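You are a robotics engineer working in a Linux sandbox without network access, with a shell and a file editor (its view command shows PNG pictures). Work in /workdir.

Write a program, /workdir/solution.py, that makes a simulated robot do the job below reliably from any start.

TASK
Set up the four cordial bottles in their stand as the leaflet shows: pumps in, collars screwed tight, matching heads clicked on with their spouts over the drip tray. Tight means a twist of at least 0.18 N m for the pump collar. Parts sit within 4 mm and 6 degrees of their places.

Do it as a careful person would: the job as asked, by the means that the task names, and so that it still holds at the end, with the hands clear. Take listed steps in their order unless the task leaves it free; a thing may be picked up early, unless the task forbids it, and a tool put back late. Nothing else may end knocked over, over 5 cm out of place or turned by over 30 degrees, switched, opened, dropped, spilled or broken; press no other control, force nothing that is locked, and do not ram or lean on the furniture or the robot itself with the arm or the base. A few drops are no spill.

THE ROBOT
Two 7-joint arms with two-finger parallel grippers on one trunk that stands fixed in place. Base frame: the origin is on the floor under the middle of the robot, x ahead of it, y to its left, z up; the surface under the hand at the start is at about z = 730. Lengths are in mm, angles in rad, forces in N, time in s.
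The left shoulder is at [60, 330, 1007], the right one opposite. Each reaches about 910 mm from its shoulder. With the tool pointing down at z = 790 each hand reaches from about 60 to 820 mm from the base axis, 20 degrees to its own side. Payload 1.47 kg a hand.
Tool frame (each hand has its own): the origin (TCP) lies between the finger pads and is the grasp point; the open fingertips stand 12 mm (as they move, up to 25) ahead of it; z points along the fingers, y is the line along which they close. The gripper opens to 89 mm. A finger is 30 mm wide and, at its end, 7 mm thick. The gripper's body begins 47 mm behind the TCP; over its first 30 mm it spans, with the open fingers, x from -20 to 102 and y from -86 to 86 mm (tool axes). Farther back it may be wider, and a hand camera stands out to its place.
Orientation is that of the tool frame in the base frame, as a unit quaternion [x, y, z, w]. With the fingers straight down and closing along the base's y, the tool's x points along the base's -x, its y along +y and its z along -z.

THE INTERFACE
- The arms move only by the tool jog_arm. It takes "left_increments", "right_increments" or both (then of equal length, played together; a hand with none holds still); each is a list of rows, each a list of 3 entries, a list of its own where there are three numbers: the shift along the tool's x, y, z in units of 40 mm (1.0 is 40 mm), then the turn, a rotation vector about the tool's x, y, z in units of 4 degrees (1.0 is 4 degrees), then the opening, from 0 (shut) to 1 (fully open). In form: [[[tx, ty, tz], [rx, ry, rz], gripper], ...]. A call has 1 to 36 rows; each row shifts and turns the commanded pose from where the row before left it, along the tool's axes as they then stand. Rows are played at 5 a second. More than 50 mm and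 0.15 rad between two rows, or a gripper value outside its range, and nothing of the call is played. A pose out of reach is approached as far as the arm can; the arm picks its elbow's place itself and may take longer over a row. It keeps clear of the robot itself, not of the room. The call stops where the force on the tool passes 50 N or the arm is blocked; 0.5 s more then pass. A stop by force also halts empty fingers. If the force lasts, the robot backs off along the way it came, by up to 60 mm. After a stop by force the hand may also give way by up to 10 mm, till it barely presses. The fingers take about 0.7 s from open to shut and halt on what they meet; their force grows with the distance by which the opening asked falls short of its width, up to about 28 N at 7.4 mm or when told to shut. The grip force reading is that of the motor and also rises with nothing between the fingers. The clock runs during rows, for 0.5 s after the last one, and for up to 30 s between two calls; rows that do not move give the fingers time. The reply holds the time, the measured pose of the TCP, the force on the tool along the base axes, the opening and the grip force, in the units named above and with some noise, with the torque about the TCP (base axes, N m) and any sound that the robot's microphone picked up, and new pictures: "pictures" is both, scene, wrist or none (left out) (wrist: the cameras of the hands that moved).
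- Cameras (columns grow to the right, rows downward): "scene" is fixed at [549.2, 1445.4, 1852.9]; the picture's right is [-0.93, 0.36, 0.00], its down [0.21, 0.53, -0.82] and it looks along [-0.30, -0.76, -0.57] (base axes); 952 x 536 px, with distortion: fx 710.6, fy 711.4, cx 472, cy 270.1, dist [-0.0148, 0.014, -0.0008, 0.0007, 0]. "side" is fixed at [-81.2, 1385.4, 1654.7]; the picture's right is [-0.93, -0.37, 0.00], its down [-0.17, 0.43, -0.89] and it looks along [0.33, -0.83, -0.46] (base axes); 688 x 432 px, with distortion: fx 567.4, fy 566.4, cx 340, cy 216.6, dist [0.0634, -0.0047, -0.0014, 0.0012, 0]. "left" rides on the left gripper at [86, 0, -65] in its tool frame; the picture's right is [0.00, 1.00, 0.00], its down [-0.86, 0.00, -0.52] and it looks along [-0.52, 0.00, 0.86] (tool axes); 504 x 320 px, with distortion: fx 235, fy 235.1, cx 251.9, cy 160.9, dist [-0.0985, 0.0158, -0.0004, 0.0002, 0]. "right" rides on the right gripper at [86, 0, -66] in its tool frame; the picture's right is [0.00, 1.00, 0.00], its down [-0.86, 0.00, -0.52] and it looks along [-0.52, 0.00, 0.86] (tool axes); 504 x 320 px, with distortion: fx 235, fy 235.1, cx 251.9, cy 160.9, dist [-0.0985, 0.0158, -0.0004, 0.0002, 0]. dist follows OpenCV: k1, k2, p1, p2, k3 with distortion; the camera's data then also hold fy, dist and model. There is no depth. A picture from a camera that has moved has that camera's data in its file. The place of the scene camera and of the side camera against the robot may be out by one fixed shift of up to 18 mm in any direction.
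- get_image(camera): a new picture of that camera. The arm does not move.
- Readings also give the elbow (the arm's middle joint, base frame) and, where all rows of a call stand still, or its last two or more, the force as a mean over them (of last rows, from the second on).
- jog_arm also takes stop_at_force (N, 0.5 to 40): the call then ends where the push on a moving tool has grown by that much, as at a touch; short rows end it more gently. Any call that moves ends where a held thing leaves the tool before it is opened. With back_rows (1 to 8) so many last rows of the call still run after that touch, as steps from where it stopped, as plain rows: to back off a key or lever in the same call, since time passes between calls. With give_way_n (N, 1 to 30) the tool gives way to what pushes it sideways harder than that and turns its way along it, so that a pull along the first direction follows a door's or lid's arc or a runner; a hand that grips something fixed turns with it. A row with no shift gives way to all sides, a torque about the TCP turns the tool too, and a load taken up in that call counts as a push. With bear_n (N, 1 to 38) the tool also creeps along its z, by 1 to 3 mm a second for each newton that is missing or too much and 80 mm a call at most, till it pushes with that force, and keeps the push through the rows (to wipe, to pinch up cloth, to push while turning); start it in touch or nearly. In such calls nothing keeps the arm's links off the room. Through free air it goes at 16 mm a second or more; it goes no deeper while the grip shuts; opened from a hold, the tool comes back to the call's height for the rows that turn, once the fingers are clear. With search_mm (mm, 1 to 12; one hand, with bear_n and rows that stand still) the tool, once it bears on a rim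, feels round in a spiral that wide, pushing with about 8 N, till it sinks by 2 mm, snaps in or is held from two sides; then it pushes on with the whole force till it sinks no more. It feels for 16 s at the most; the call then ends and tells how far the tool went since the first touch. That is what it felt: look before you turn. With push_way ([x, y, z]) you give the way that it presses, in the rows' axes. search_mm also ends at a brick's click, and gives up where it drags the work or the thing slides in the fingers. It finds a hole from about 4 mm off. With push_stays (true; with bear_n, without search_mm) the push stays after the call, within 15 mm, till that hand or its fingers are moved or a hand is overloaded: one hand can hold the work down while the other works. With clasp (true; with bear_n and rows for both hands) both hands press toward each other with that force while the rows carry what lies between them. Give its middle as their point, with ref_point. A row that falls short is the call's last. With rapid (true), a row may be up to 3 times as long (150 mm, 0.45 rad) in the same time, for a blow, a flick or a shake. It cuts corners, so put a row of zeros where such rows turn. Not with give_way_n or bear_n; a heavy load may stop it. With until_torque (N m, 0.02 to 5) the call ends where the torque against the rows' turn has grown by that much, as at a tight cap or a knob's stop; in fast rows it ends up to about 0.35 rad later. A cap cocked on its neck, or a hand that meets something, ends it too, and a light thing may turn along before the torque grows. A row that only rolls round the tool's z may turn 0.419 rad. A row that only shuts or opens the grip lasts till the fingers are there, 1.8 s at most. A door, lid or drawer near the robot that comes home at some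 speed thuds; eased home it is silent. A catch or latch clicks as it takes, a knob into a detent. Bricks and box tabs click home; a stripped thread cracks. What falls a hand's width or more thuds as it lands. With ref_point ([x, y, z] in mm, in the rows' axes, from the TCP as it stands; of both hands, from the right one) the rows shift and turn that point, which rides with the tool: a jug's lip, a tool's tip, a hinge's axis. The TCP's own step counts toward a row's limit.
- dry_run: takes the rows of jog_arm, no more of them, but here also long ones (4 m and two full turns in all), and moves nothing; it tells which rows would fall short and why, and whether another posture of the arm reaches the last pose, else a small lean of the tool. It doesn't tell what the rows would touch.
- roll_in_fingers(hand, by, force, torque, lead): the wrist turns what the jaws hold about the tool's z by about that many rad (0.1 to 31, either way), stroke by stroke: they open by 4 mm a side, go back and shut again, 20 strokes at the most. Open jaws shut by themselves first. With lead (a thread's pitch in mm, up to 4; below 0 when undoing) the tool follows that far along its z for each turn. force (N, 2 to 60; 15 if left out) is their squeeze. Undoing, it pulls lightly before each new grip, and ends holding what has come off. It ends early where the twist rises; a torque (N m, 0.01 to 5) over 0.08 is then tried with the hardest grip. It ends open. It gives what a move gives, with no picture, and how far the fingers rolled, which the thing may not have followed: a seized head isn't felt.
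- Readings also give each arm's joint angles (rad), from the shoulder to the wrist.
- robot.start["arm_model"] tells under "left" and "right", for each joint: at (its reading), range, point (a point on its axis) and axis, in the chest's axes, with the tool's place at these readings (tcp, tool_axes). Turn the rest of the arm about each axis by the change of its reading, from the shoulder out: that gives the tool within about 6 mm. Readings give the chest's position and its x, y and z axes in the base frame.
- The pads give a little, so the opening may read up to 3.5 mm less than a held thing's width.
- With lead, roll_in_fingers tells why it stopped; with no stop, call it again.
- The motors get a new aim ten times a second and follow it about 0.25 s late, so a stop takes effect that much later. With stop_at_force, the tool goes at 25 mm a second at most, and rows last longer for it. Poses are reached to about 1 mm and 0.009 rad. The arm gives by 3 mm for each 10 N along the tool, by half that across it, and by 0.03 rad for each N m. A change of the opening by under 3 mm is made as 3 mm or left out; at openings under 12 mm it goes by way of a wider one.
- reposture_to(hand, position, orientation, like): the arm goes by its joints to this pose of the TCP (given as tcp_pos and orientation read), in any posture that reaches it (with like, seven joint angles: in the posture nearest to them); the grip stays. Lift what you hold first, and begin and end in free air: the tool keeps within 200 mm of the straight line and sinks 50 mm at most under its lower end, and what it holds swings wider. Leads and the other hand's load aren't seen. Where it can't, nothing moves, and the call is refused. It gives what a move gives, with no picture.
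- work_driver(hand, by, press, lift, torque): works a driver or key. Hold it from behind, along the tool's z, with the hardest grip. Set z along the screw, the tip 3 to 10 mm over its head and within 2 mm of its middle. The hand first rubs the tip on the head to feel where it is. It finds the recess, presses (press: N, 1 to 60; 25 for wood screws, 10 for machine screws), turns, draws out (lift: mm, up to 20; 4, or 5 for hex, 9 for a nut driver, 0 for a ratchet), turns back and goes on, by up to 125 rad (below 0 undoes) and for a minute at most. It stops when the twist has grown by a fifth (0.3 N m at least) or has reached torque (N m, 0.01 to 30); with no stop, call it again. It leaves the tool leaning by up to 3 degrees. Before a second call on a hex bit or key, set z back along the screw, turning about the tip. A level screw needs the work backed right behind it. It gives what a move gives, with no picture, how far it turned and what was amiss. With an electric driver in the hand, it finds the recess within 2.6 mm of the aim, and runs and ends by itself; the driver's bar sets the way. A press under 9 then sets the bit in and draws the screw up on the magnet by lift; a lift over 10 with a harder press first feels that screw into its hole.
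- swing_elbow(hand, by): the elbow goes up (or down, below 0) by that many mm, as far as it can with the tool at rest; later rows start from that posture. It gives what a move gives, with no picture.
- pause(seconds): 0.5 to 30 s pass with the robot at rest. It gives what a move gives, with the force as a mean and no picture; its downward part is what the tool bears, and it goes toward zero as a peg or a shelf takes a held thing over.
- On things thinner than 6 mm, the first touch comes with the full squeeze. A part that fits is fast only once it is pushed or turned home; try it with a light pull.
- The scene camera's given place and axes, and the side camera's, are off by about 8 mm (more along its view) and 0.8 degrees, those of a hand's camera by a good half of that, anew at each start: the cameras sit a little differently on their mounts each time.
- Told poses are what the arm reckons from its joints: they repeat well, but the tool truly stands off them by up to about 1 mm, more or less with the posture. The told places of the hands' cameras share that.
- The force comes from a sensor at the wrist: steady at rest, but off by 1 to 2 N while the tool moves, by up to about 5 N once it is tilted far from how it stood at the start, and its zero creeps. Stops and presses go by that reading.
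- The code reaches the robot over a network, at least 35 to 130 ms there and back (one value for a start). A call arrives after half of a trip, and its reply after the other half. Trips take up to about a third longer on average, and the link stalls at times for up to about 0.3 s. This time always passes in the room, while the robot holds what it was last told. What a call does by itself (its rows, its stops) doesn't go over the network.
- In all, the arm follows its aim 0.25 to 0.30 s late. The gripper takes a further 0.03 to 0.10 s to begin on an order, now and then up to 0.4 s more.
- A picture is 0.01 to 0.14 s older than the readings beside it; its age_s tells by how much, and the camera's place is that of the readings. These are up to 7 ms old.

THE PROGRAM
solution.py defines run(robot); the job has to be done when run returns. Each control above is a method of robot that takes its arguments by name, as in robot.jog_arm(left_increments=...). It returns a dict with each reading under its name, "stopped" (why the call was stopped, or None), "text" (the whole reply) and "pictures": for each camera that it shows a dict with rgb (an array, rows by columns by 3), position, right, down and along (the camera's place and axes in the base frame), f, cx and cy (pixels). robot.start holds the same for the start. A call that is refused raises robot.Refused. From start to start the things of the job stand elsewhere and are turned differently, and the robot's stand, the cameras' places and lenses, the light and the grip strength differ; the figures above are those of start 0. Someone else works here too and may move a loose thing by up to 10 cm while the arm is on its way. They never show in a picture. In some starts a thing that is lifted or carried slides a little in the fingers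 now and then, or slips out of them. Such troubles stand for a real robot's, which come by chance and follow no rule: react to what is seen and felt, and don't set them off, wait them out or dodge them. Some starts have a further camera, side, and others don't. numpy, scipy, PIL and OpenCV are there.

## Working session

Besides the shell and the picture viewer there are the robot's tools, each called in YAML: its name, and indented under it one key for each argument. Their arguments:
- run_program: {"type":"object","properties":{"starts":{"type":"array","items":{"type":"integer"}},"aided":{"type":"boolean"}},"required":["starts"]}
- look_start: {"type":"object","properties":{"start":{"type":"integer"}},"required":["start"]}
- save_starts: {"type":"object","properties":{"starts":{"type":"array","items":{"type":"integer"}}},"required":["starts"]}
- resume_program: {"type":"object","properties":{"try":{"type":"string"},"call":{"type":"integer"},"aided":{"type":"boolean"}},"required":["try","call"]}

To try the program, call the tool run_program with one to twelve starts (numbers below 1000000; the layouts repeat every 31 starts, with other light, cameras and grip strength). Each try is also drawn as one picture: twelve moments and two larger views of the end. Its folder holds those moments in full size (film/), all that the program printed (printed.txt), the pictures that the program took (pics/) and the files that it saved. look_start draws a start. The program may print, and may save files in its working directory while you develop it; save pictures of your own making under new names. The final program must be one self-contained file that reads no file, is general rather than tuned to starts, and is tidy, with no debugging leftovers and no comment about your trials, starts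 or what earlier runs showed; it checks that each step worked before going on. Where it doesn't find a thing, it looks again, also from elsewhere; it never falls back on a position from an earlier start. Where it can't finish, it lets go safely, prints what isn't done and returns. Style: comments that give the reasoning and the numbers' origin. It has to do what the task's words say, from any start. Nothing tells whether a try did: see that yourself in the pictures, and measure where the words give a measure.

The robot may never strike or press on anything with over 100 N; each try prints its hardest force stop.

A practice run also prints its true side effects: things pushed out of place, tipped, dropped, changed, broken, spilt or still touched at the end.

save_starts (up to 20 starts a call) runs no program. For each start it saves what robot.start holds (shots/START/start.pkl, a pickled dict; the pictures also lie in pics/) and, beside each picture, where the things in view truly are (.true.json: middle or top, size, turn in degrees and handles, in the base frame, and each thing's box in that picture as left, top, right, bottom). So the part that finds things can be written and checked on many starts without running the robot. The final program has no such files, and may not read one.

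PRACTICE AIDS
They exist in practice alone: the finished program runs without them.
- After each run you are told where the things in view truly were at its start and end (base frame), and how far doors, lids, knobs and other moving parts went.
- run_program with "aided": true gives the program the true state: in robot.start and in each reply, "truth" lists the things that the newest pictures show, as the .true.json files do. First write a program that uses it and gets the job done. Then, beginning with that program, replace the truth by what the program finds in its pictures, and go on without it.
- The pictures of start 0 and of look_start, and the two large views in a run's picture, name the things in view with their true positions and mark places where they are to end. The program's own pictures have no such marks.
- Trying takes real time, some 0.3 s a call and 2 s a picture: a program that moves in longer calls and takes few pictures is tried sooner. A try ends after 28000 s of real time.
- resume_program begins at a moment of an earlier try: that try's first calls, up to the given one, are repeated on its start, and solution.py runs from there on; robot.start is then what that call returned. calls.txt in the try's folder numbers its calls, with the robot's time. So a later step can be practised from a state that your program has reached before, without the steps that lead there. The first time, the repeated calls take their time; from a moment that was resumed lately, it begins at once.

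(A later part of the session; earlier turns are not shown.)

run_program:
  starts: [307,308,309,310,311,312,313,319,320,327,332,358]

```text
start 307: the program ran to its end; ended at 1456 s after 730 calls; force stops 0; side effects: none; picture: runs/051_start307/film.png
truly, at the start (base frame, mm): bottle stand middle [422.0, 5.0, 758.0], turned 17.0 degrees; cordial bottle middle [304.0, 260.0, 807.0], turned -174.0 degrees; pump middle [550.0, -237.0, 825.0], turned -90.0 degrees; cordial bottle middle [420.0, 353.0, 807.0], turned 107.0 degrees; pump middle [550.0, -299.0, 825.0], turned -90.0 degrees; cordial bottle middle [293.0, 344.0, 807.0], turned 78.0 degrees; pump middle [550.0, -361.0, 825.0], turned -90.0 degrees; cordial bottle middle [429.0, 210.0, 807.0], turned -136.0 degrees; pump middle [550.0, -423.0, 825.0], turned -90.0 degrees; pump collar middle [282.0, -280.0, 744.0], turned 82.0 degrees; pump head middle [403.0, -298.0, 748.0], turned -88.0 degrees; pump collar middle [483.0, -310.0, 745.0], turned 59.0 degrees; pump head middle [280.0, -485.0, 742.0], turned 4.0 degrees; pump collar middle [600.0, -373.0, 743.0], turned 163.0 degrees; pump head middle [464.0, -384.0, 748.0], turned -84.0 degrees; pump collar middle [434.0, -459.0, 745.0], turned 23.0 degrees
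truly, at the end (base frame, mm): bottle stand middle [422.0, 5.0, 758.0], turned 17.0 degrees; cordial bottle middle [314.0, 0.0, 817.0], turned 106.0 degrees; pump middle [514.0, 63.0, 847.0], turned -65.0 degrees; cordial bottle middle [381.0, 21.0, 817.0], turned 106.0 degrees; pump middle [382.0, 21.0, 847.0], turned -22.0 degrees; cordial bottle middle [447.0, 42.0, 817.0], turned 16.0 degrees; pump middle [313.0, 0.0, 847.0], turned -31.0 degrees; cordial bottle middle [514.0, 63.0, 817.0], turned -165.0 degrees; pump middle [448.0, 42.0, 847.0], turned -48.0 degrees; pump collar middle [447.0, 42.0, 883.0], turned -163.0 degrees; pump head middle [320.0, -22.0, 928.0], turned 16.0 degrees; pump collar middle [381.0, 21.0, 883.0], turned -174.0 degrees; pump head middle [388.0, -1.0, 929.0], turned 17.0 degrees; pump collar middle [314.0, 0.0, 883.0], turned -143.0 degrees; pump head middle [455.0, 20.0, 929.0], turned 18.0 degrees; pump collar middle [514.0, 63.0, 883.0], turned 94.0 degrees
Looking round again: the pump has slipped out of the fingers.
Looking round again: the collar has slipped out of the fingers.

start 308: the program ran to its end; ended at 1603 s after 793 calls; force stops 0; side effects: none; picture: runs/051_start308/film.png
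truly, at the start (base frame, mm): bottle stand middle [645.0, 91.0, 758.0], turned -91.0 degrees; cordial bottle middle [625.0, 335.0, 807.0], turned -47.0 degrees; pump middle [700.0, -137.0, 825.0], turned -90.0 degrees; cordial bottle middle [565.0, 435.0, 807.0], turned 30.0 degrees; pump middle [700.0, -199.0, 825.0], turned -90.0 degrees; cordial bottle middle [450.0, 433.0, 807.0], turned -88.0 degrees; pump middle [700.0, -261.0, 825.0], turned -90.0 degrees; cordial bottle middle [491.0, 309.0, 807.0], turned -25.0 degrees; pump middle [700.0, -323.0, 825.0], turned -90.0 degrees; pump collar middle [488.0, -133.0, 745.0], turned -151.0 degrees; pump head middle [497.0, -48.0, 742.0], turned -145.0 degrees; pump collar middle [749.0, -231.0, 743.0], turned 9.0 degrees; pump head middle [549.0, -362.0, 748.0], turned 74.0 degrees; pump collar middle [637.0, -306.0, 745.0], turned 34.0 degrees; pump head middle [435.0, -91.0, 742.0], turned -4.0 degrees; pump collar middle [637.0, -374.0, 744.0], turned -99.0 degrees
truly, at the end (base frame, mm): bottle stand middle [627.0, 101.0, 758.0], turned -92.0 degrees; cordial bottle middle [658.0, 205.0, 817.0], turned 176.0 degrees; pump middle [658.0, 206.0, 847.0], turned -55.0 degrees; cordial bottle middle [656.0, 135.0, 817.0], turned -93.0 degrees; pump middle [656.0, 136.0, 847.0], turned -42.0 degrees; cordial bottle middle [654.0, 65.0, 817.0], turned 176.0 degrees; pump middle [654.0, 65.0, 847.0], turned -78.0 degrees; cordial bottle middle [652.0, -5.0, 817.0], turned -3.0 degrees; pump middle [652.0, -5.0, 847.0], turned -91.0 degrees; pump collar middle [658.0, 205.0, 883.0], turned -129.0 degrees; pump head middle [635.0, 206.0, 929.0], turned -91.0 degrees; pump collar middle [652.0, -5.0, 883.0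], turned 13.0 degrees; pump head middle [633.0, 136.0, 929.0], turned -91.0 degrees; pump collar middle [656.0, 135.0, 883.0], turned 25.0 degrees; pump head middle [632.0, 66.0, 929.0], turned -91.0 degrees; pump collar middle [654.0, 65.0, 883.0], turned -47.0 degrees
Looking round again: the pump rack is not where it was.

start 309: the program ran to its end; ended at 1239 s after 614 calls; force stops 0; side effects: none; picture: runs/051_start309/film.png
truly, at the start (base frame, mm): bottle stand middle [459.0, -22.0, 758.0], turned 9.0 degrees; cordial bottle middle [523.0, 448.0, 807.0], turned -30.0 degrees; pump middle [600.0, -187.0, 825.0], turned -90.0 degrees; cordial bottle middle [461.0, 261.0, 807.0], turned 26.0 degrees; pump middle [600.0, -249.0, 825.0], turned -90.0 degrees; cordial bottle middle [379.0, 389.0, 807.0], turned -1.0 degrees; pump middle [600.0, -311.0, 825.0], turned -90.0 degrees; cordial bottle middle [350.0, 243.0, 807.0], turned 107.0 degrees; pump middle [600.0, -373.0, 825.0], turned -90.0 degrees; pump collar middle [456.0, -305.0, 745.0], turned 115.0 degrees; pump head middle [383.0, -252.0, 748.0], turned -124.0 degrees; pump collar middle [486.0, -240.0, 745.0], turned -124.0 degrees; pump head middle [402.0, -379.0, 748.0], turned -90.0 degrees; pump collar middle [527.0, -324.0, 745.0], turned 110.0 degrees; pump head middle [358.0, -156.0, 748.0], turned 120.0 degrees; pump collar middle [520.0, -418.0, 745.0], turned -17.0 degrees
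truly, at the end (base frame, mm): bottle stand middle [459.0, -22.0, 758.0], turned 9.0 degrees; cordial bottle middle [351.0, -11.0, 817.0], turned 7.0 degrees; pump middle [488.0, 10.0, 847.0], turned -72.0 degrees; cordial bottle middle [420.0, 0.0, 817.0], turned 7.0 degrees; pump middle [558.0, 21.0, 847.0], turned -74.0 degrees; cordial bottle middle [489.0, 10.0, 817.0], turned 8.0 degrees; pump middle [351.0, -11.0, 847.0], turned -49.0 degrees; cordial bottle middle [558.0, 21.0, 817.0], turned 7.0 degrees; pump middle [420.0, -1.0, 847.0], turned -33.0 degrees; pump collar middle [558.0, 21.0, 883.0], turned 148.0 degrees; pump head middle [354.0, -34.0, 929.0], turned 9.0 degrees; pump collar middle [489.0, 10.0, 883.0], turned -107.0 degrees; pump head middle [423.0, -23.0, 929.0], turned 9.0 degrees; pump collar middle [351.0, -11.0, 883.0], turned 22.0 degrees; pump head middle [492.0, -12.0, 929.0], turned 9.0 degrees; pump collar middle [420.0, 0.0, 883.0], turned 31.0 degrees

start 310: the program ran to its end; ended at 1247 s after 617 calls; force stops 0; side effects: none; picture: runs/051_start310/film.png
truly, at the start (base frame, mm): bottle stand middle [488.0, -45.0, 758.0], turned -13.0 degrees; cordial bottle middle [527.0, 360.0, 807.0], turned -141.0 degrees; pump middle [583.0, -250.0, 825.0], turned -92.0 degrees; cordial bottle middle [431.0, 285.0, 807.0], turned -170.0 degrees; pump middle [582.0, -312.0, 825.0], turned -92.0 degrees; cordial bottle middle [508.0, 178.0, 807.0], turned 94.0 degrees; pump middle [580.0, -374.0, 825.0], turned -92.0 degrees; cordial bottle middle [400.0, 176.0, 807.0], turned -80.0 degrees; pump middle [578.0, -436.0, 825.0], turned -92.0 degrees; pump collar middle [628.0, -333.0, 744.0],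 turned 82.0 degrees; pump head middle [429.0, -353.0, 748.0], turned -159.0 degrees; pump collar middle [519.0, -361.0, 745.0], turned -86.0 degrees; pump head middle [369.0, -480.0, 748.0], turned -56.0 degrees; pump collar middle [439.0, -192.0, 744.0], turned 173.0 degrees; pump head middle [356.0, -255.0, 748.0], turned 105.0 degrees; pump collar middle [462.0, -445.0, 745.0], turned -17.0 degrees
truly, at the end (base frame, mm): bottle stand middle [488.0, -45.0, 758.0], turned -13.0 degrees; cordial bottle middle [393.0, 6.0, 817.0], turned 165.0 degrees; pump middle [529.0, -26.0, 847.0], turned -67.0 degrees; cordial bottle middle [461.0, -10.0, 817.0], turned 165.0 degrees; pump middle [461.0, -10.0, 847.0], turned -56.0 degrees; cordial bottle middle [529.0, -26.0, 817.0], turned 76.0 degrees; pump middle [393.0, 7.0, 847.0], turned -51.0 degrees; cordial bottle middle [597.0, -42.0, 817.0], turned -105.0 degrees; pump middle [596.0, -41.0, 847.0], turned -56.0 degrees; pump collar middle [393.0, 6.0, 883.0], turned 139.0 degrees; pump head middle [388.0, -15.0, 929.0], turned -13.0 degrees; pump collar middle [461.0, -10.0, 883.0], turned -17.0 degrees; pump head middle [456.0, -32.0, 929.0], turned -13.0 degrees; pump collar middle [529.0, -26.0, 883.0], turned 124.0 degrees; pump head middle [524.0, -48.0, 929.0], turned -13.0 degrees; pump collar middle [597.0, -42.0, 883.0], turned 39.0 degrees

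start 311: the program ran to its end; ended at 1292 s after 648 calls; force stops 0; side effects: none; picture: runs/051_start311/film.png
truly, at the start (base frame, mm): bottle stand middle [563.0, -51.0, 758.0], turned -16.0 degrees; cordial bottle middle [629.0, 335.0, 807.0], turned -74.0 degrees; pump middle [700.0, -237.0, 825.0], turned -90.0 degrees; cordial bottle middle [501.0, 324.0, 807.0], turned 83.0 degrees; pump middle [700.0, -299.0, 825.0], turned -90.0 degrees; cordial bottle middle [531.0, 193.0, 807.0], turned 143.0 degrees; pump middle [700.0, -361.0, 825.0], turned -90.0 degrees; cordial bottle middle [443.0, 222.0, 807.0], turned 64.0 degrees; pump middle [700.0, -423.0, 825.0], turned -90.0 degrees; pump collar middle [628.0, -210.0, 745.0], turned -70.0 degrees; pump head middle [502.0, -297.0, 748.0], turned -90.0 degrees; pump collar middle [571.0, -348.0, 745.0], turned -83.0 degrees; pump head middle [482.0, -483.0, 748.0], turned -2.0 degrees; pump collar middle [426.0, -292.0, 743.0], turned 86.0 degrees; pump head middle [601.0, -283.0, 748.0], turned -73.0 degrees; pump collar middle [675.0, -480.0, 743.0], turned 77.0 degrees
truly, at the end (base frame, mm): bottle stand middle [563.0, -51.0, 758.0], turned -16.0 degrees; cordial bottle middle [470.0, 4.0, 817.0], turned -107.0 degrees; pump middle [604.0, -34.0, 847.0], turned -77.0 degrees; cordial bottle middle [537.0, -15.0, 817.0], turned 72.0 degrees; pump middle [469.0, 4.0, 847.0], turned -58.0 degrees; cordial bottle middle [604.0, -34.0, 817.0], turned 163.0 degrees; pump middle [537.0, -14.0, 847.0], turned -62.0 degrees; cordial bottle middle [672.0, -52.0, 817.0], turned -18.0 degrees; pump middle [672.0, -52.0, 847.0], turned -87.0 degrees; pump collar middle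 [604.0, -34.0, 883.0], turned -88.0 degrees; pump head middle [463.0, -18.0, 929.0], turned -16.0 degrees; pump collar middle [672.0, -52.0, 883.0], turned -30.0 degrees; pump head middle [531.0, -36.0, 929.0], turned -15.0 degrees; pump collar middle [537.0, -15.0, 883.0], turned 94.0 degrees; pump head middle [598.0, -56.0, 929.0], turned -16.0 degrees; pump collar middle [470.0, 4.0, 883.0], turned -139.0 degrees
Looking round again: the yellow head is not where it was.

start 312: the program ran to its end; ended at 1615 s after 749 calls; force stops 0; side effects: pb bottle green is still touched; picture: runs/051_start312/film.png
truly, at the start (base frame, mm): bottle stand middle [529.0, 97.0, 758.0], turned -177.0 degrees; cordial bottle middle [602.0, 491.0, 807.0], turned -90.0 degrees; pump middle [650.0, -87.0, 825.0], turned -90.0 degrees; cordial bottle middle [398.0, 314.0, 807.0], turned -144.0 degrees; pump middle [650.0, -149.0, 825.0], turned -90.0 degrees; cordial bottle middle [579.0, 400.0, 807.0], turned -171.0 degrees; pump middle [650.0, -211.0, 825.0], turned -90.0 degrees; cordial bottle middle [481.0, 435.0, 807.0], turned 30.0 degrees; pump middle [650.0, -273.0, 825.0], turned -90.0 degrees; pump collar middle [438.0, -13.0, 739.0], turned 95.0 degrees; pump head middle [475.0, -149.0, 748.0], turned -136.0 degrees; pump collar middle [605.0, -112.0, 745.0], turned -93.0 degrees; pump head middle [490.0, -305.0, 748.0], turned 81.0 degrees; pump collar middle [569.0, -45.0, 745.0], turned -41.0 degrees; pump head middle [378.0, -34.0, 742.0], turned -8.0 degrees; pump collar middle [591.0, -323.0, 745.0], turned 1.0 degrees
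truly, at the end (base frame, mm): bottle stand middle [529.0, 97.0, 758.0], turned -177.0 degrees; cordial bottle middle [635.0, 74.0, 817.0], turned -87.0 degrees; pump middle [650.0, -87.0, 825.0], turned -90.0 degrees; cordial bottle middle [513.0, -227.0, 831.0], turned 93.0 degrees; pump middle [650.0, -149.0, 825.0], turned -90.0 degrees; cordial bottle middle [496.0, 67.0, 817.0], turned -177.0 degrees; pump middle [650.0, -211.0, 825.0], turned -90.0 degrees; cordial bottle middle [426.0, 63.0, 817.0], turned 3.0 degrees; pump middle [650.0, -273.0, 825.0], turned -90.0 degrees; pump collar middle [438.0, -13.0, 739.0], turned 95.0 degrees; pump head middle [475.0, -149.0, 748.0], turned -136.0 degrees; pump collar middle [605.0, -112.0, 745.0], turned -93.0 degrees; pump head middle [490.0, -305.0, 748.0], turned 81.0 degrees; pump collar middle [569.0, -45.0, 745.0], turned -41.0 degrees; pump head middle [378.0, -34.0, 742.0], turned -8.0 degrees; pump collar middle [591.0, -323.0, 745.0], turned 1.0 degrees
Looking round again: the green bottle has slipped out of the fingers.
Looking round again: the green bottle is not where it was.
Looking round again: something is in the way of setting the green bottle down.
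Looking round again: something is in the way of setting the green bottle down.
Looking round again: something is in the way of setting the green bottle down.
Looking round again: something is in the way of setting the green bottle down.
Looking round again: something is in the way of setting the green bottle down.
Looking round again: something is in the way of setting the green bottle down.
Looking round again: something is in the way of setting the green bottle down.
Looking round again: something is in the way of setting the green bottle down.
Looking round again: something is in the way of setting the green bottle down.
Looking round again: something is in the way of setting the green bottle down.
Looking round again: something is in the way of setting the green bottle down.
Looking round again: something is in the way of setting the green bottle down.
The left hand stays where it is: something is in the way of setting the green bottle down.
Not done at the green bottle: the bottle is not in place.
Not done at the teal bottle: the pump is not in place.
Not done at the red bottle: the pump is not in place.
Not done at the yellow bottle: the pump is not in place.
Not done at the green bottle: the pump is not in place.
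Not done at the teal bottle: the collar is not in place.
Not done at the teal bottle: the collar is not tight.
Not done at the red bottle: the collar is not in place.
Not done at the red bottle: the collar is not tight.
Not done at the yellow bottle: the collar is not in place.
Not done at the yellow bottle: the collar is not tight.
Not done at the green bottle: the collar is not in place.
Not done at the green bottle: the collar is not tight.
Not done at the teal bottle: the head is not in place.
Not done at the teal bottle: the head is not clicked on.
Not done at the red bottle: the head is not in place.
Not done at the red bottle: the head is not clicked on.
Not done at the yellow bottle: the head is not in place.
Not done at the yellow bottle: the head is not clicked on.
Not done at the green bottle: the head is not in place.
Not done at the green bottle: the head is not clicked on.

start 313: the program ran to its end; ended at 2947 s after 1233 calls; force stops 0; side effects: none; picture: runs/051_start313/film.png
truly, at the start (base frame, mm): bottle stand middle [620.0, -19.0, 758.0], turned -94.0 degrees; cordial bottle middle [645.0, 342.0, 807.0], turned -93.0 degrees; pump middle [700.0, -237.0, 825.0], turned -90.0 degrees; cordial bottle middle [438.0, 314.0, 807.0], turned 59.0 degrees; pump middle [700.0, -299.0, 825.0], turned -90.0 degrees; cordial bottle middle [566.0, 209.0, 807.0], turned -128.0 degrees; pump middle [700.0, -361.0, 825.0], turned -90.0 degrees; cordial bottle middle [470.0, 224.0, 807.0], turned -120.0 degrees; pump middle [700.0, -423.0, 825.0], turned -90.0 degrees; pump collar middle [559.0, -218.0, 745.0], turned -90.0 degrees; pump head middle [648.0, -254.0, 748.0], turned 157.0 degrees; pump collar middle [454.0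, -363.0, 745.0], turned -129.0 degrees; pump head middle [422.0, -511.0, 742.0], turned 65.0 degrees; pump collar middle [446.0, -180.0, 743.0], turned -125.0 degrees; pump head middle [533.0, -431.0, 748.0], turned -46.0 degrees; pump collar middle [732.0, -483.0, 743.0], turned -175.0 degrees
truly, at the end (base frame, mm): bottle stand middle [620.0, -19.0, 758.0], turned -94.0 degrees; cordial bottle middle [655.0, 84.0, 817.0], turned -95.0 degrees; pump middle [654.0, 84.0, 847.0], turned -63.0 degrees; cordial bottle middle [650.0, 14.0, 817.0], turned -6.0 degrees; pump middle [650.0, 14.0, 847.0], turned -65.0 degrees; cordial bottle middle [646.0, -56.0, 817.0], turned -95.0 degrees; pump middle [641.0, -126.0, 847.0], turned -50.0 degrees; cordial bottle middle [642.0, -126.0, 817.0], turned 176.0 degrees; pump middle [646.0, -56.0, 847.0], turned -66.0 degrees; pump collar middle [655.0, 84.0, 883.0], turned -69.0 degrees; pump head middle [632.0, 85.0, 929.0], turned -94.0 degrees; pump collar middle [646.0, -56.0, 883.0], turned -110.0 degrees; pump head middle [602.0, -44.0, 785.0], turned 1.0 degrees; pump collar middle [642.0, -126.0, 883.0], turned 152.0 degrees; pump head middle [623.0, -54.0, 929.0], turned -94.0 degrees; pump collar middle [650.0, 14.0, 883.0], turned -177.0 degrees
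Looking round again: the green bottle has slipped out of the fingers.
Looking round again: the collar has slipped out of the fingers.
Looking round again: the green head has slipped out of the fingers.
Looking round again: the green head had to be raked out.
Looking round again: the green head had to be raked out.
Looking round again: the green head had to be raked out.
Looking round again: the green head had to be raked out.
Looking round again: the green head had to be raked out.
Looking round again: the green head had to be raked out.
Looking round again: the green head had to be raked out.
Looking round again: the green head had to be raked out.
Looking round again: the green head had to be raked out.
Looking round again: the green head had to be raked out.
Looking round again: the green head had to be raked out.
Looking round again: the green head had to be raked out.
Not done at the green bottle: the head is not in place.
Not done at the green bottle: the head is not clicked on.

start 319: the program ran to its end; ended at 1293 s after 641 calls; force stops 0; side effects: none; picture: runs/051_start319/film.png
truly, at the start (base frame, mm): bottle stand middle [524.0, 28.0, 758.0], turned -87.0 degrees; cordial bottle middle [499.0, 349.0, 807.0], turned 122.0 degrees; pump middle [600.0, -187.0, 825.0], turned -90.0 degrees; cordial bottle middle [381.0, 365.0, 807.0], turned -60.0 degrees; pump middle [600.0, -249.0, 825.0], turned -90.0 degrees; cordial bottle middle [395.0, 127.0, 756.0], turned -82.0 degrees; pump middle [600.0, -311.0, 825.0], turned -90.0 degrees; cordial bottle middle [484.0, 264.0, 807.0], turned 146.0 degrees; pump middle [600.0, -373.0, 825.0], turned -90.0 degrees; pump collar middle [415.0, -364.0, 745.0], turned -103.0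 degrees; pump head middle [379.0, -221.0, 748.0], turned -172.0 degrees; pump collar middle [507.0, -171.0, 745.0], turned -150.0 degrees; pump head middle [554.0, -362.0, 748.0], turned 174.0 degrees; pump collar middle [336.0, -364.0, 744.0], turned -123.0 degrees; pump head middle [393.0, -133.0, 748.0], turned -136.0 degrees; pump collar middle [452.0, -424.0, 744.0], turned -166.0 degrees
truly, at the end (base frame, mm): bottle stand middle [525.0, 28.0, 758.0], turned -87.0 degrees; cordial bottle middle [547.0, 135.0, 817.0], turned 1.0 degrees; pump middle [550.0, 65.0, 847.0], turned -58.0 degrees; cordial bottle middle [550.0, 65.0, 817.0], turned 180.0 degrees; pump middle [547.0, 135.0, 847.0], turned -55.0 degrees; cordial bottle middle [554.0, -5.0, 817.0], turned 91.0 degrees; pump middle [557.0, -74.0, 847.0], turned -71.0 degrees; cordial bottle middle [557.0, -75.0, 817.0], turned 91.0 degrees; pump middle [554.0, -6.0, 847.0], turned -62.0 degrees; pump collar middle [547.0, 135.0, 883.0], turned -108.0 degrees; pump head middle [525.0, 134.0, 929.0], turned -87.0 degrees; pump collar middle [550.0, 65.0, 883.0], turned -49.0 degrees; pump head middle [528.0, 64.0, 929.0], turned -87.0 degrees; pump collar middle [557.0, -75.0, 883.0], turned -23.0 degrees; pump head middle [531.0, -7.0, 929.0], turned -87.0 degrees; pump collar middle [554.0, -5.0, 883.0], turned -79.0 degrees

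start 320: the program ran to its end; ended at 1507 s after 726 calls; force stops 0; side effects: none; picture: runs/051_start320/film.png
truly, at the start (base frame, mm): bottle stand middle [642.0, 35.0, 758.0], turned -84.0 degrees; cordial bottle middle [449.0, 440.0, 807.0], turned -7.0 degrees; pump middle [700.0, -187.0, 825.0], turned -90.0 degrees; cordial bottle middle [529.0, 433.0, 807.0], turned -130.0 degrees; pump middle [700.0, -249.0, 825.0], turned -90.0 degrees; cordial bottle middle [614.0, 273.0, 807.0], turned -89.0 degrees; pump middle [700.0, -311.0, 825.0], turned -90.0 degrees; cordial bottle middle [455.0, 306.0, 807.0], turned -157.0 degrees; pump middle [700.0, -373.0, 825.0], turned -90.0 degrees; pump collar middle [755.0, -318.0, 743.0], turned 64.0 degrees; pump head middle [499.0, -265.0, 748.0], turned 141.0 degrees; pump collar middle [656.0, -188.0, 745.0], turned 92.0 degrees; pump head middle [442.0, -413.0, 748.0], turned -96.0 degrees; pump collar middle [627.0, -354.0, 745.0], turned -169.0 degrees; pump head middle [425.0, -204.0, 742.0], turned -9.0 degrees; pump collar middle [584.0, -426.0, 744.0], turned 177.0 degrees
truly, at the end (base frame, mm): bottle stand middle [630.0, 49.0, 758.0], turned -84.0 degrees; cordial bottle middle [647.0, 157.0, 817.0], turned -86.0 degrees; pump middle [647.0, 156.0, 847.0], turned -93.0 degrees; cordial bottle middle [654.0, 87.0, 817.0], turned -176.0 degrees; pump middle [654.0, 87.0, 847.0], turned -44.0 degrees; cordial bottle middle [661.0, 17.0, 817.0], turned -176.0 degrees; pump middle [668.0, -52.0, 847.0], turned -75.0 degrees; cordial bottle middle [669.0, -52.0, 817.0], turned -176.0 degrees; pump middle [661.0, 17.0, 847.0], turned -34.0 degrees; pump collar middle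 [669.0, -52.0, 883.0], turned 78.0 degrees; pump head middle [625.0, 154.0, 929.0], turned -84.0 degrees; pump collar middle [661.0, 17.0, 883.0], turned 61.0 degrees; pump head middle [632.0, 84.0, 929.0], turned -84.0 degrees; pump collar middle [654.0, 87.0, 883.0], turned -50.0 degrees; pump head middle [639.0, 15.0, 929.0], turned -84.0 degrees; pump collar middle [647.0, 157.0, 883.0], turned -63.0 degrees

start 327: the program ran to its end; ended at 1539 s after 755 calls; force stops 0; side effects: none; picture: runs/051_start327/film.png
truly, at the start (base frame, mm): bottle stand middle [640.0, 75.0, 758.0], turned -174.0 degrees; cordial bottle middle [664.0, 421.0, 807.0], turned -43.0 degrees; pump middle [752.0, -119.0, 825.0], turned -95.0 degrees; cordial bottle middle [592.0, 503.0, 807.0], turned -11.0 degrees; pump middle [747.0, -180.0, 825.0], turned -95.0 degrees; cordial bottle middle [653.0, 315.0, 807.0], turned -35.0 degrees; pump middle [741.0, -242.0, 825.0], turned -95.0 degrees; cordial bottle middle [507.0, 330.0, 807.0], turned 13.0 degrees; pump middle [735.0, -304.0, 825.0], turned -95.0 degrees; pump collar middle [694.0, -232.0, 745.0], turned -111.0 degrees; pump head middle [550.0, -160.0, 748.0], turned -95.0 degrees; pump collar middle [682.0, -145.0, 745.0], turned 111.0 degrees; pump head middle [505.0, -302.0, 748.0], turned 96.0 degrees; pump collar middle [594.0, -217.0, 745.0], turned -93.0 degrees; pump head middle [510.0, -94.0, 748.0], turned 168.0 degrees; pump collar middle [599.0, -291.0, 745.0], turned 96.0 degrees
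truly, at the end (base frame, mm): bottle stand middle [603.0, 90.0, 758.0], turned -154.0 degrees; cordial bottle middle [709.0, 112.0, 817.0], turned -65.0 degrees; pump middle [646.0, 81.0, 847.0], turned -76.0 degrees; cordial bottle middle [646.0, 81.0, 817.0], turned 25.0 degrees; pump middle [709.0, 113.0, 847.0], turned -53.0 degrees; cordial bottle middle [583.0, 50.0, 817.0], turned 24.0 degrees; pump middle [584.0, 51.0, 847.0], turned -74.0 degrees; cordial bottle middle [520.0, 19.0, 817.0], turned 25.0 degrees; pump middle [521.0, 19.0, 847.0], turned -51.0 degrees; pump collar middle [583.0, 50.0, 883.0], turned -33.0 degrees; pump head middle [699.0, 133.0, 929.0], turned -154.0 degrees; pump collar middle [646.0, 81.0, 883.0], turned 136.0 degrees; pump head middle [636.0, 101.0, 929.0], turned -153.0 degrees; pump collar middle [709.0, 112.0, 883.0], turned -71.0 degrees; pump head middle [574.0, 71.0, 930.0], turned -154.0 degrees; pump collar middle [520.0, 19.0, 883.0], turned 170.0 degrees
Looking round again: the collar has slipped out of the fingers.
Looking round again: the collar has slipped out of the fingers.

start 332: the program ran to its end; ended at 1445 s after 717 calls; force stops 0; side effects: none; picture: runs/051_start332/film.png
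truly, at the start (base frame, mm): bottle stand middle [567.0, 121.0, 758.0], turned -170.0 degrees; cordial bottle middle [638.0, 406.0, 807.0], turned -117.0 degrees; pump middle [700.0, -137.0, 825.0], turned -90.0 degrees; cordial bottle middle [459.0, 471.0, 807.0], turned 29.0 degrees; pump middle [700.0, -199.0, 825.0], turned -90.0 degrees; cordial bottle middle [554.0, 289.0, 807.0], turned -70.0 degrees; pump middle [700.0, -261.0, 825.0], turned -90.0 degrees; cordial bottle middle [464.0, 343.0, 807.0], turned -107.0 degrees; pump middle [700.0, -323.0, 825.0], turned -90.0 degrees; pump collar middle [652.0, -131.0, 745.0], turned 167.0 degrees; pump head middle [502.0, -197.0, 748.0], turned -90.0 degrees; pump collar middle [585.0, -191.0, 745.0], turned 103.0 degrees; pump head middle [559.0, -396.0, 742.0], turned -60.0 degrees; pump collar middle [600.0, -264.0, 745.0], turned -90.0 degrees; pump head middle [548.0, -120.0, 748.0], turned -152.0 degrees; pump collar middle [433.0, -324.0, 744.0], turned -3.0 degrees
truly, at the end (base frame, mm): bottle stand middle [567.0, 120.0, 758.0], turned -170.0 degrees; cordial bottle middle [675.0, 112.0, 817.0], turned -81.0 degrees; pump middle [676.0, 112.0, 847.0], turned -132.0 degrees; cordial bottle middle [607.0, 99.0, 817.0], turned 9.0 degrees; pump middle [606.0, 100.0, 847.0], turned -71.0 degrees; cordial bottle middle [538.0, 87.0, 817.0], turned -82.0 degrees; pump middle [537.0, 87.0, 847.0], turned -45.0 degrees; cordial bottle middle [469.0, 74.0, 817.0], turned -81.0 degrees; pump middle [469.0, 74.0, 847.0], turned -45.0 degrees; pump collar middle [607.0, 99.0, 883.0], turned -129.0 degrees; pump head middle [672.0, 134.0, 929.0], turned -170.0 degrees; pump collar middle [675.0, 112.0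, 883.0], turned 122.0 degrees; pump head middle [602.0, 122.0, 928.0], turned -170.0 degrees; pump collar middle [469.0, 74.0, 883.0], turned -85.0 degrees; pump head middle [533.0, 109.0, 929.0], turned -170.0 degrees; pump collar middle [538.0, 87.0, 883.0], turned -177.0 degrees
Looking round again: the collar is not where it was.
Looking round again: the yellow head has slipped out of the fingers.

start 358: the program ran to its end; ended at 1359 s after 673 calls; force stops 0; side effects: none; picture: runs/051_start358/film.png
truly, at the start (base frame, mm): bottle stand middle [640.0, 75.0, 758.0], turned -174.0 degrees; cordial bottle middle [664.0, 421.0, 807.0], turned -43.0 degrees; pump middle [752.0, -119.0, 825.0], turned -95.0 degrees; cordial bottle middle [592.0, 503.0, 807.0], turned -11.0 degrees; pump middle [747.0, -180.0, 825.0], turned -95.0 degrees; cordial bottle middle [653.0, 315.0, 807.0], turned -35.0 degrees; pump middle [741.0, -242.0, 825.0], turned -95.0 degrees; cordial bottle middle [507.0, 330.0, 807.0], turned 13.0 degrees; pump middle [735.0, -304.0, 825.0], turned -95.0 degrees; pump collar middle [694.0, -232.0, 745.0], turned -111.0 degrees; pump head middle [550.0, -160.0, 748.0], turned -95.0 degrees; pump collar middle [682.0, -145.0, 745.0], turned 111.0 degrees; pump head middle [505.0, -302.0, 748.0], turned 96.0 degrees; pump collar middle [594.0, -217.0, 745.0], turned -93.0 degrees; pump head middle [510.0, -94.0, 748.0], turned 168.0 degrees; pump collar middle [599.0, -291.0, 745.0], turned 96.0 degrees
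truly, at the end (base frame, mm): bottle stand middle [602.0, 90.0, 758.0], turned -154.0 degrees; cordial bottle middle [708.0, 112.0, 817.0], turned -156.0 degrees; pump middle [709.0, 112.0, 847.0], turned -94.0 degrees; cordial bottle middle [645.0, 81.0, 817.0], turned 24.0 degrees; pump middle [520.0, 19.0, 847.0], turned -51.0 degrees; cordial bottle middle [583.0, 50.0, 817.0], turned 25.0 degrees; pump middle [646.0, 81.0, 847.0], turned -76.0 degrees; cordial bottle middle [520.0, 19.0, 817.0], turned 25.0 degrees; pump middle [583.0, 50.0, 847.0], turned -73.0 degrees; pump collar middle [520.0, 19.0, 883.0], turned -60.0 degrees; pump head middle [698.0, 133.0, 929.0], turned -154.0 degrees; pump collar middle [583.0, 50.0, 883.0], turned -63.0 degrees; pump head middle [636.0, 101.0, 929.0], turned -154.0 degrees; pump collar middle [708.0, 112.0, 883.0], turned -73.0 degrees; pump head middle [573.0, 71.0, 929.0], turned -154.0 degrees; pump collar middle [645.0, 81.0, 883.0], turned 161.0 degrees
```

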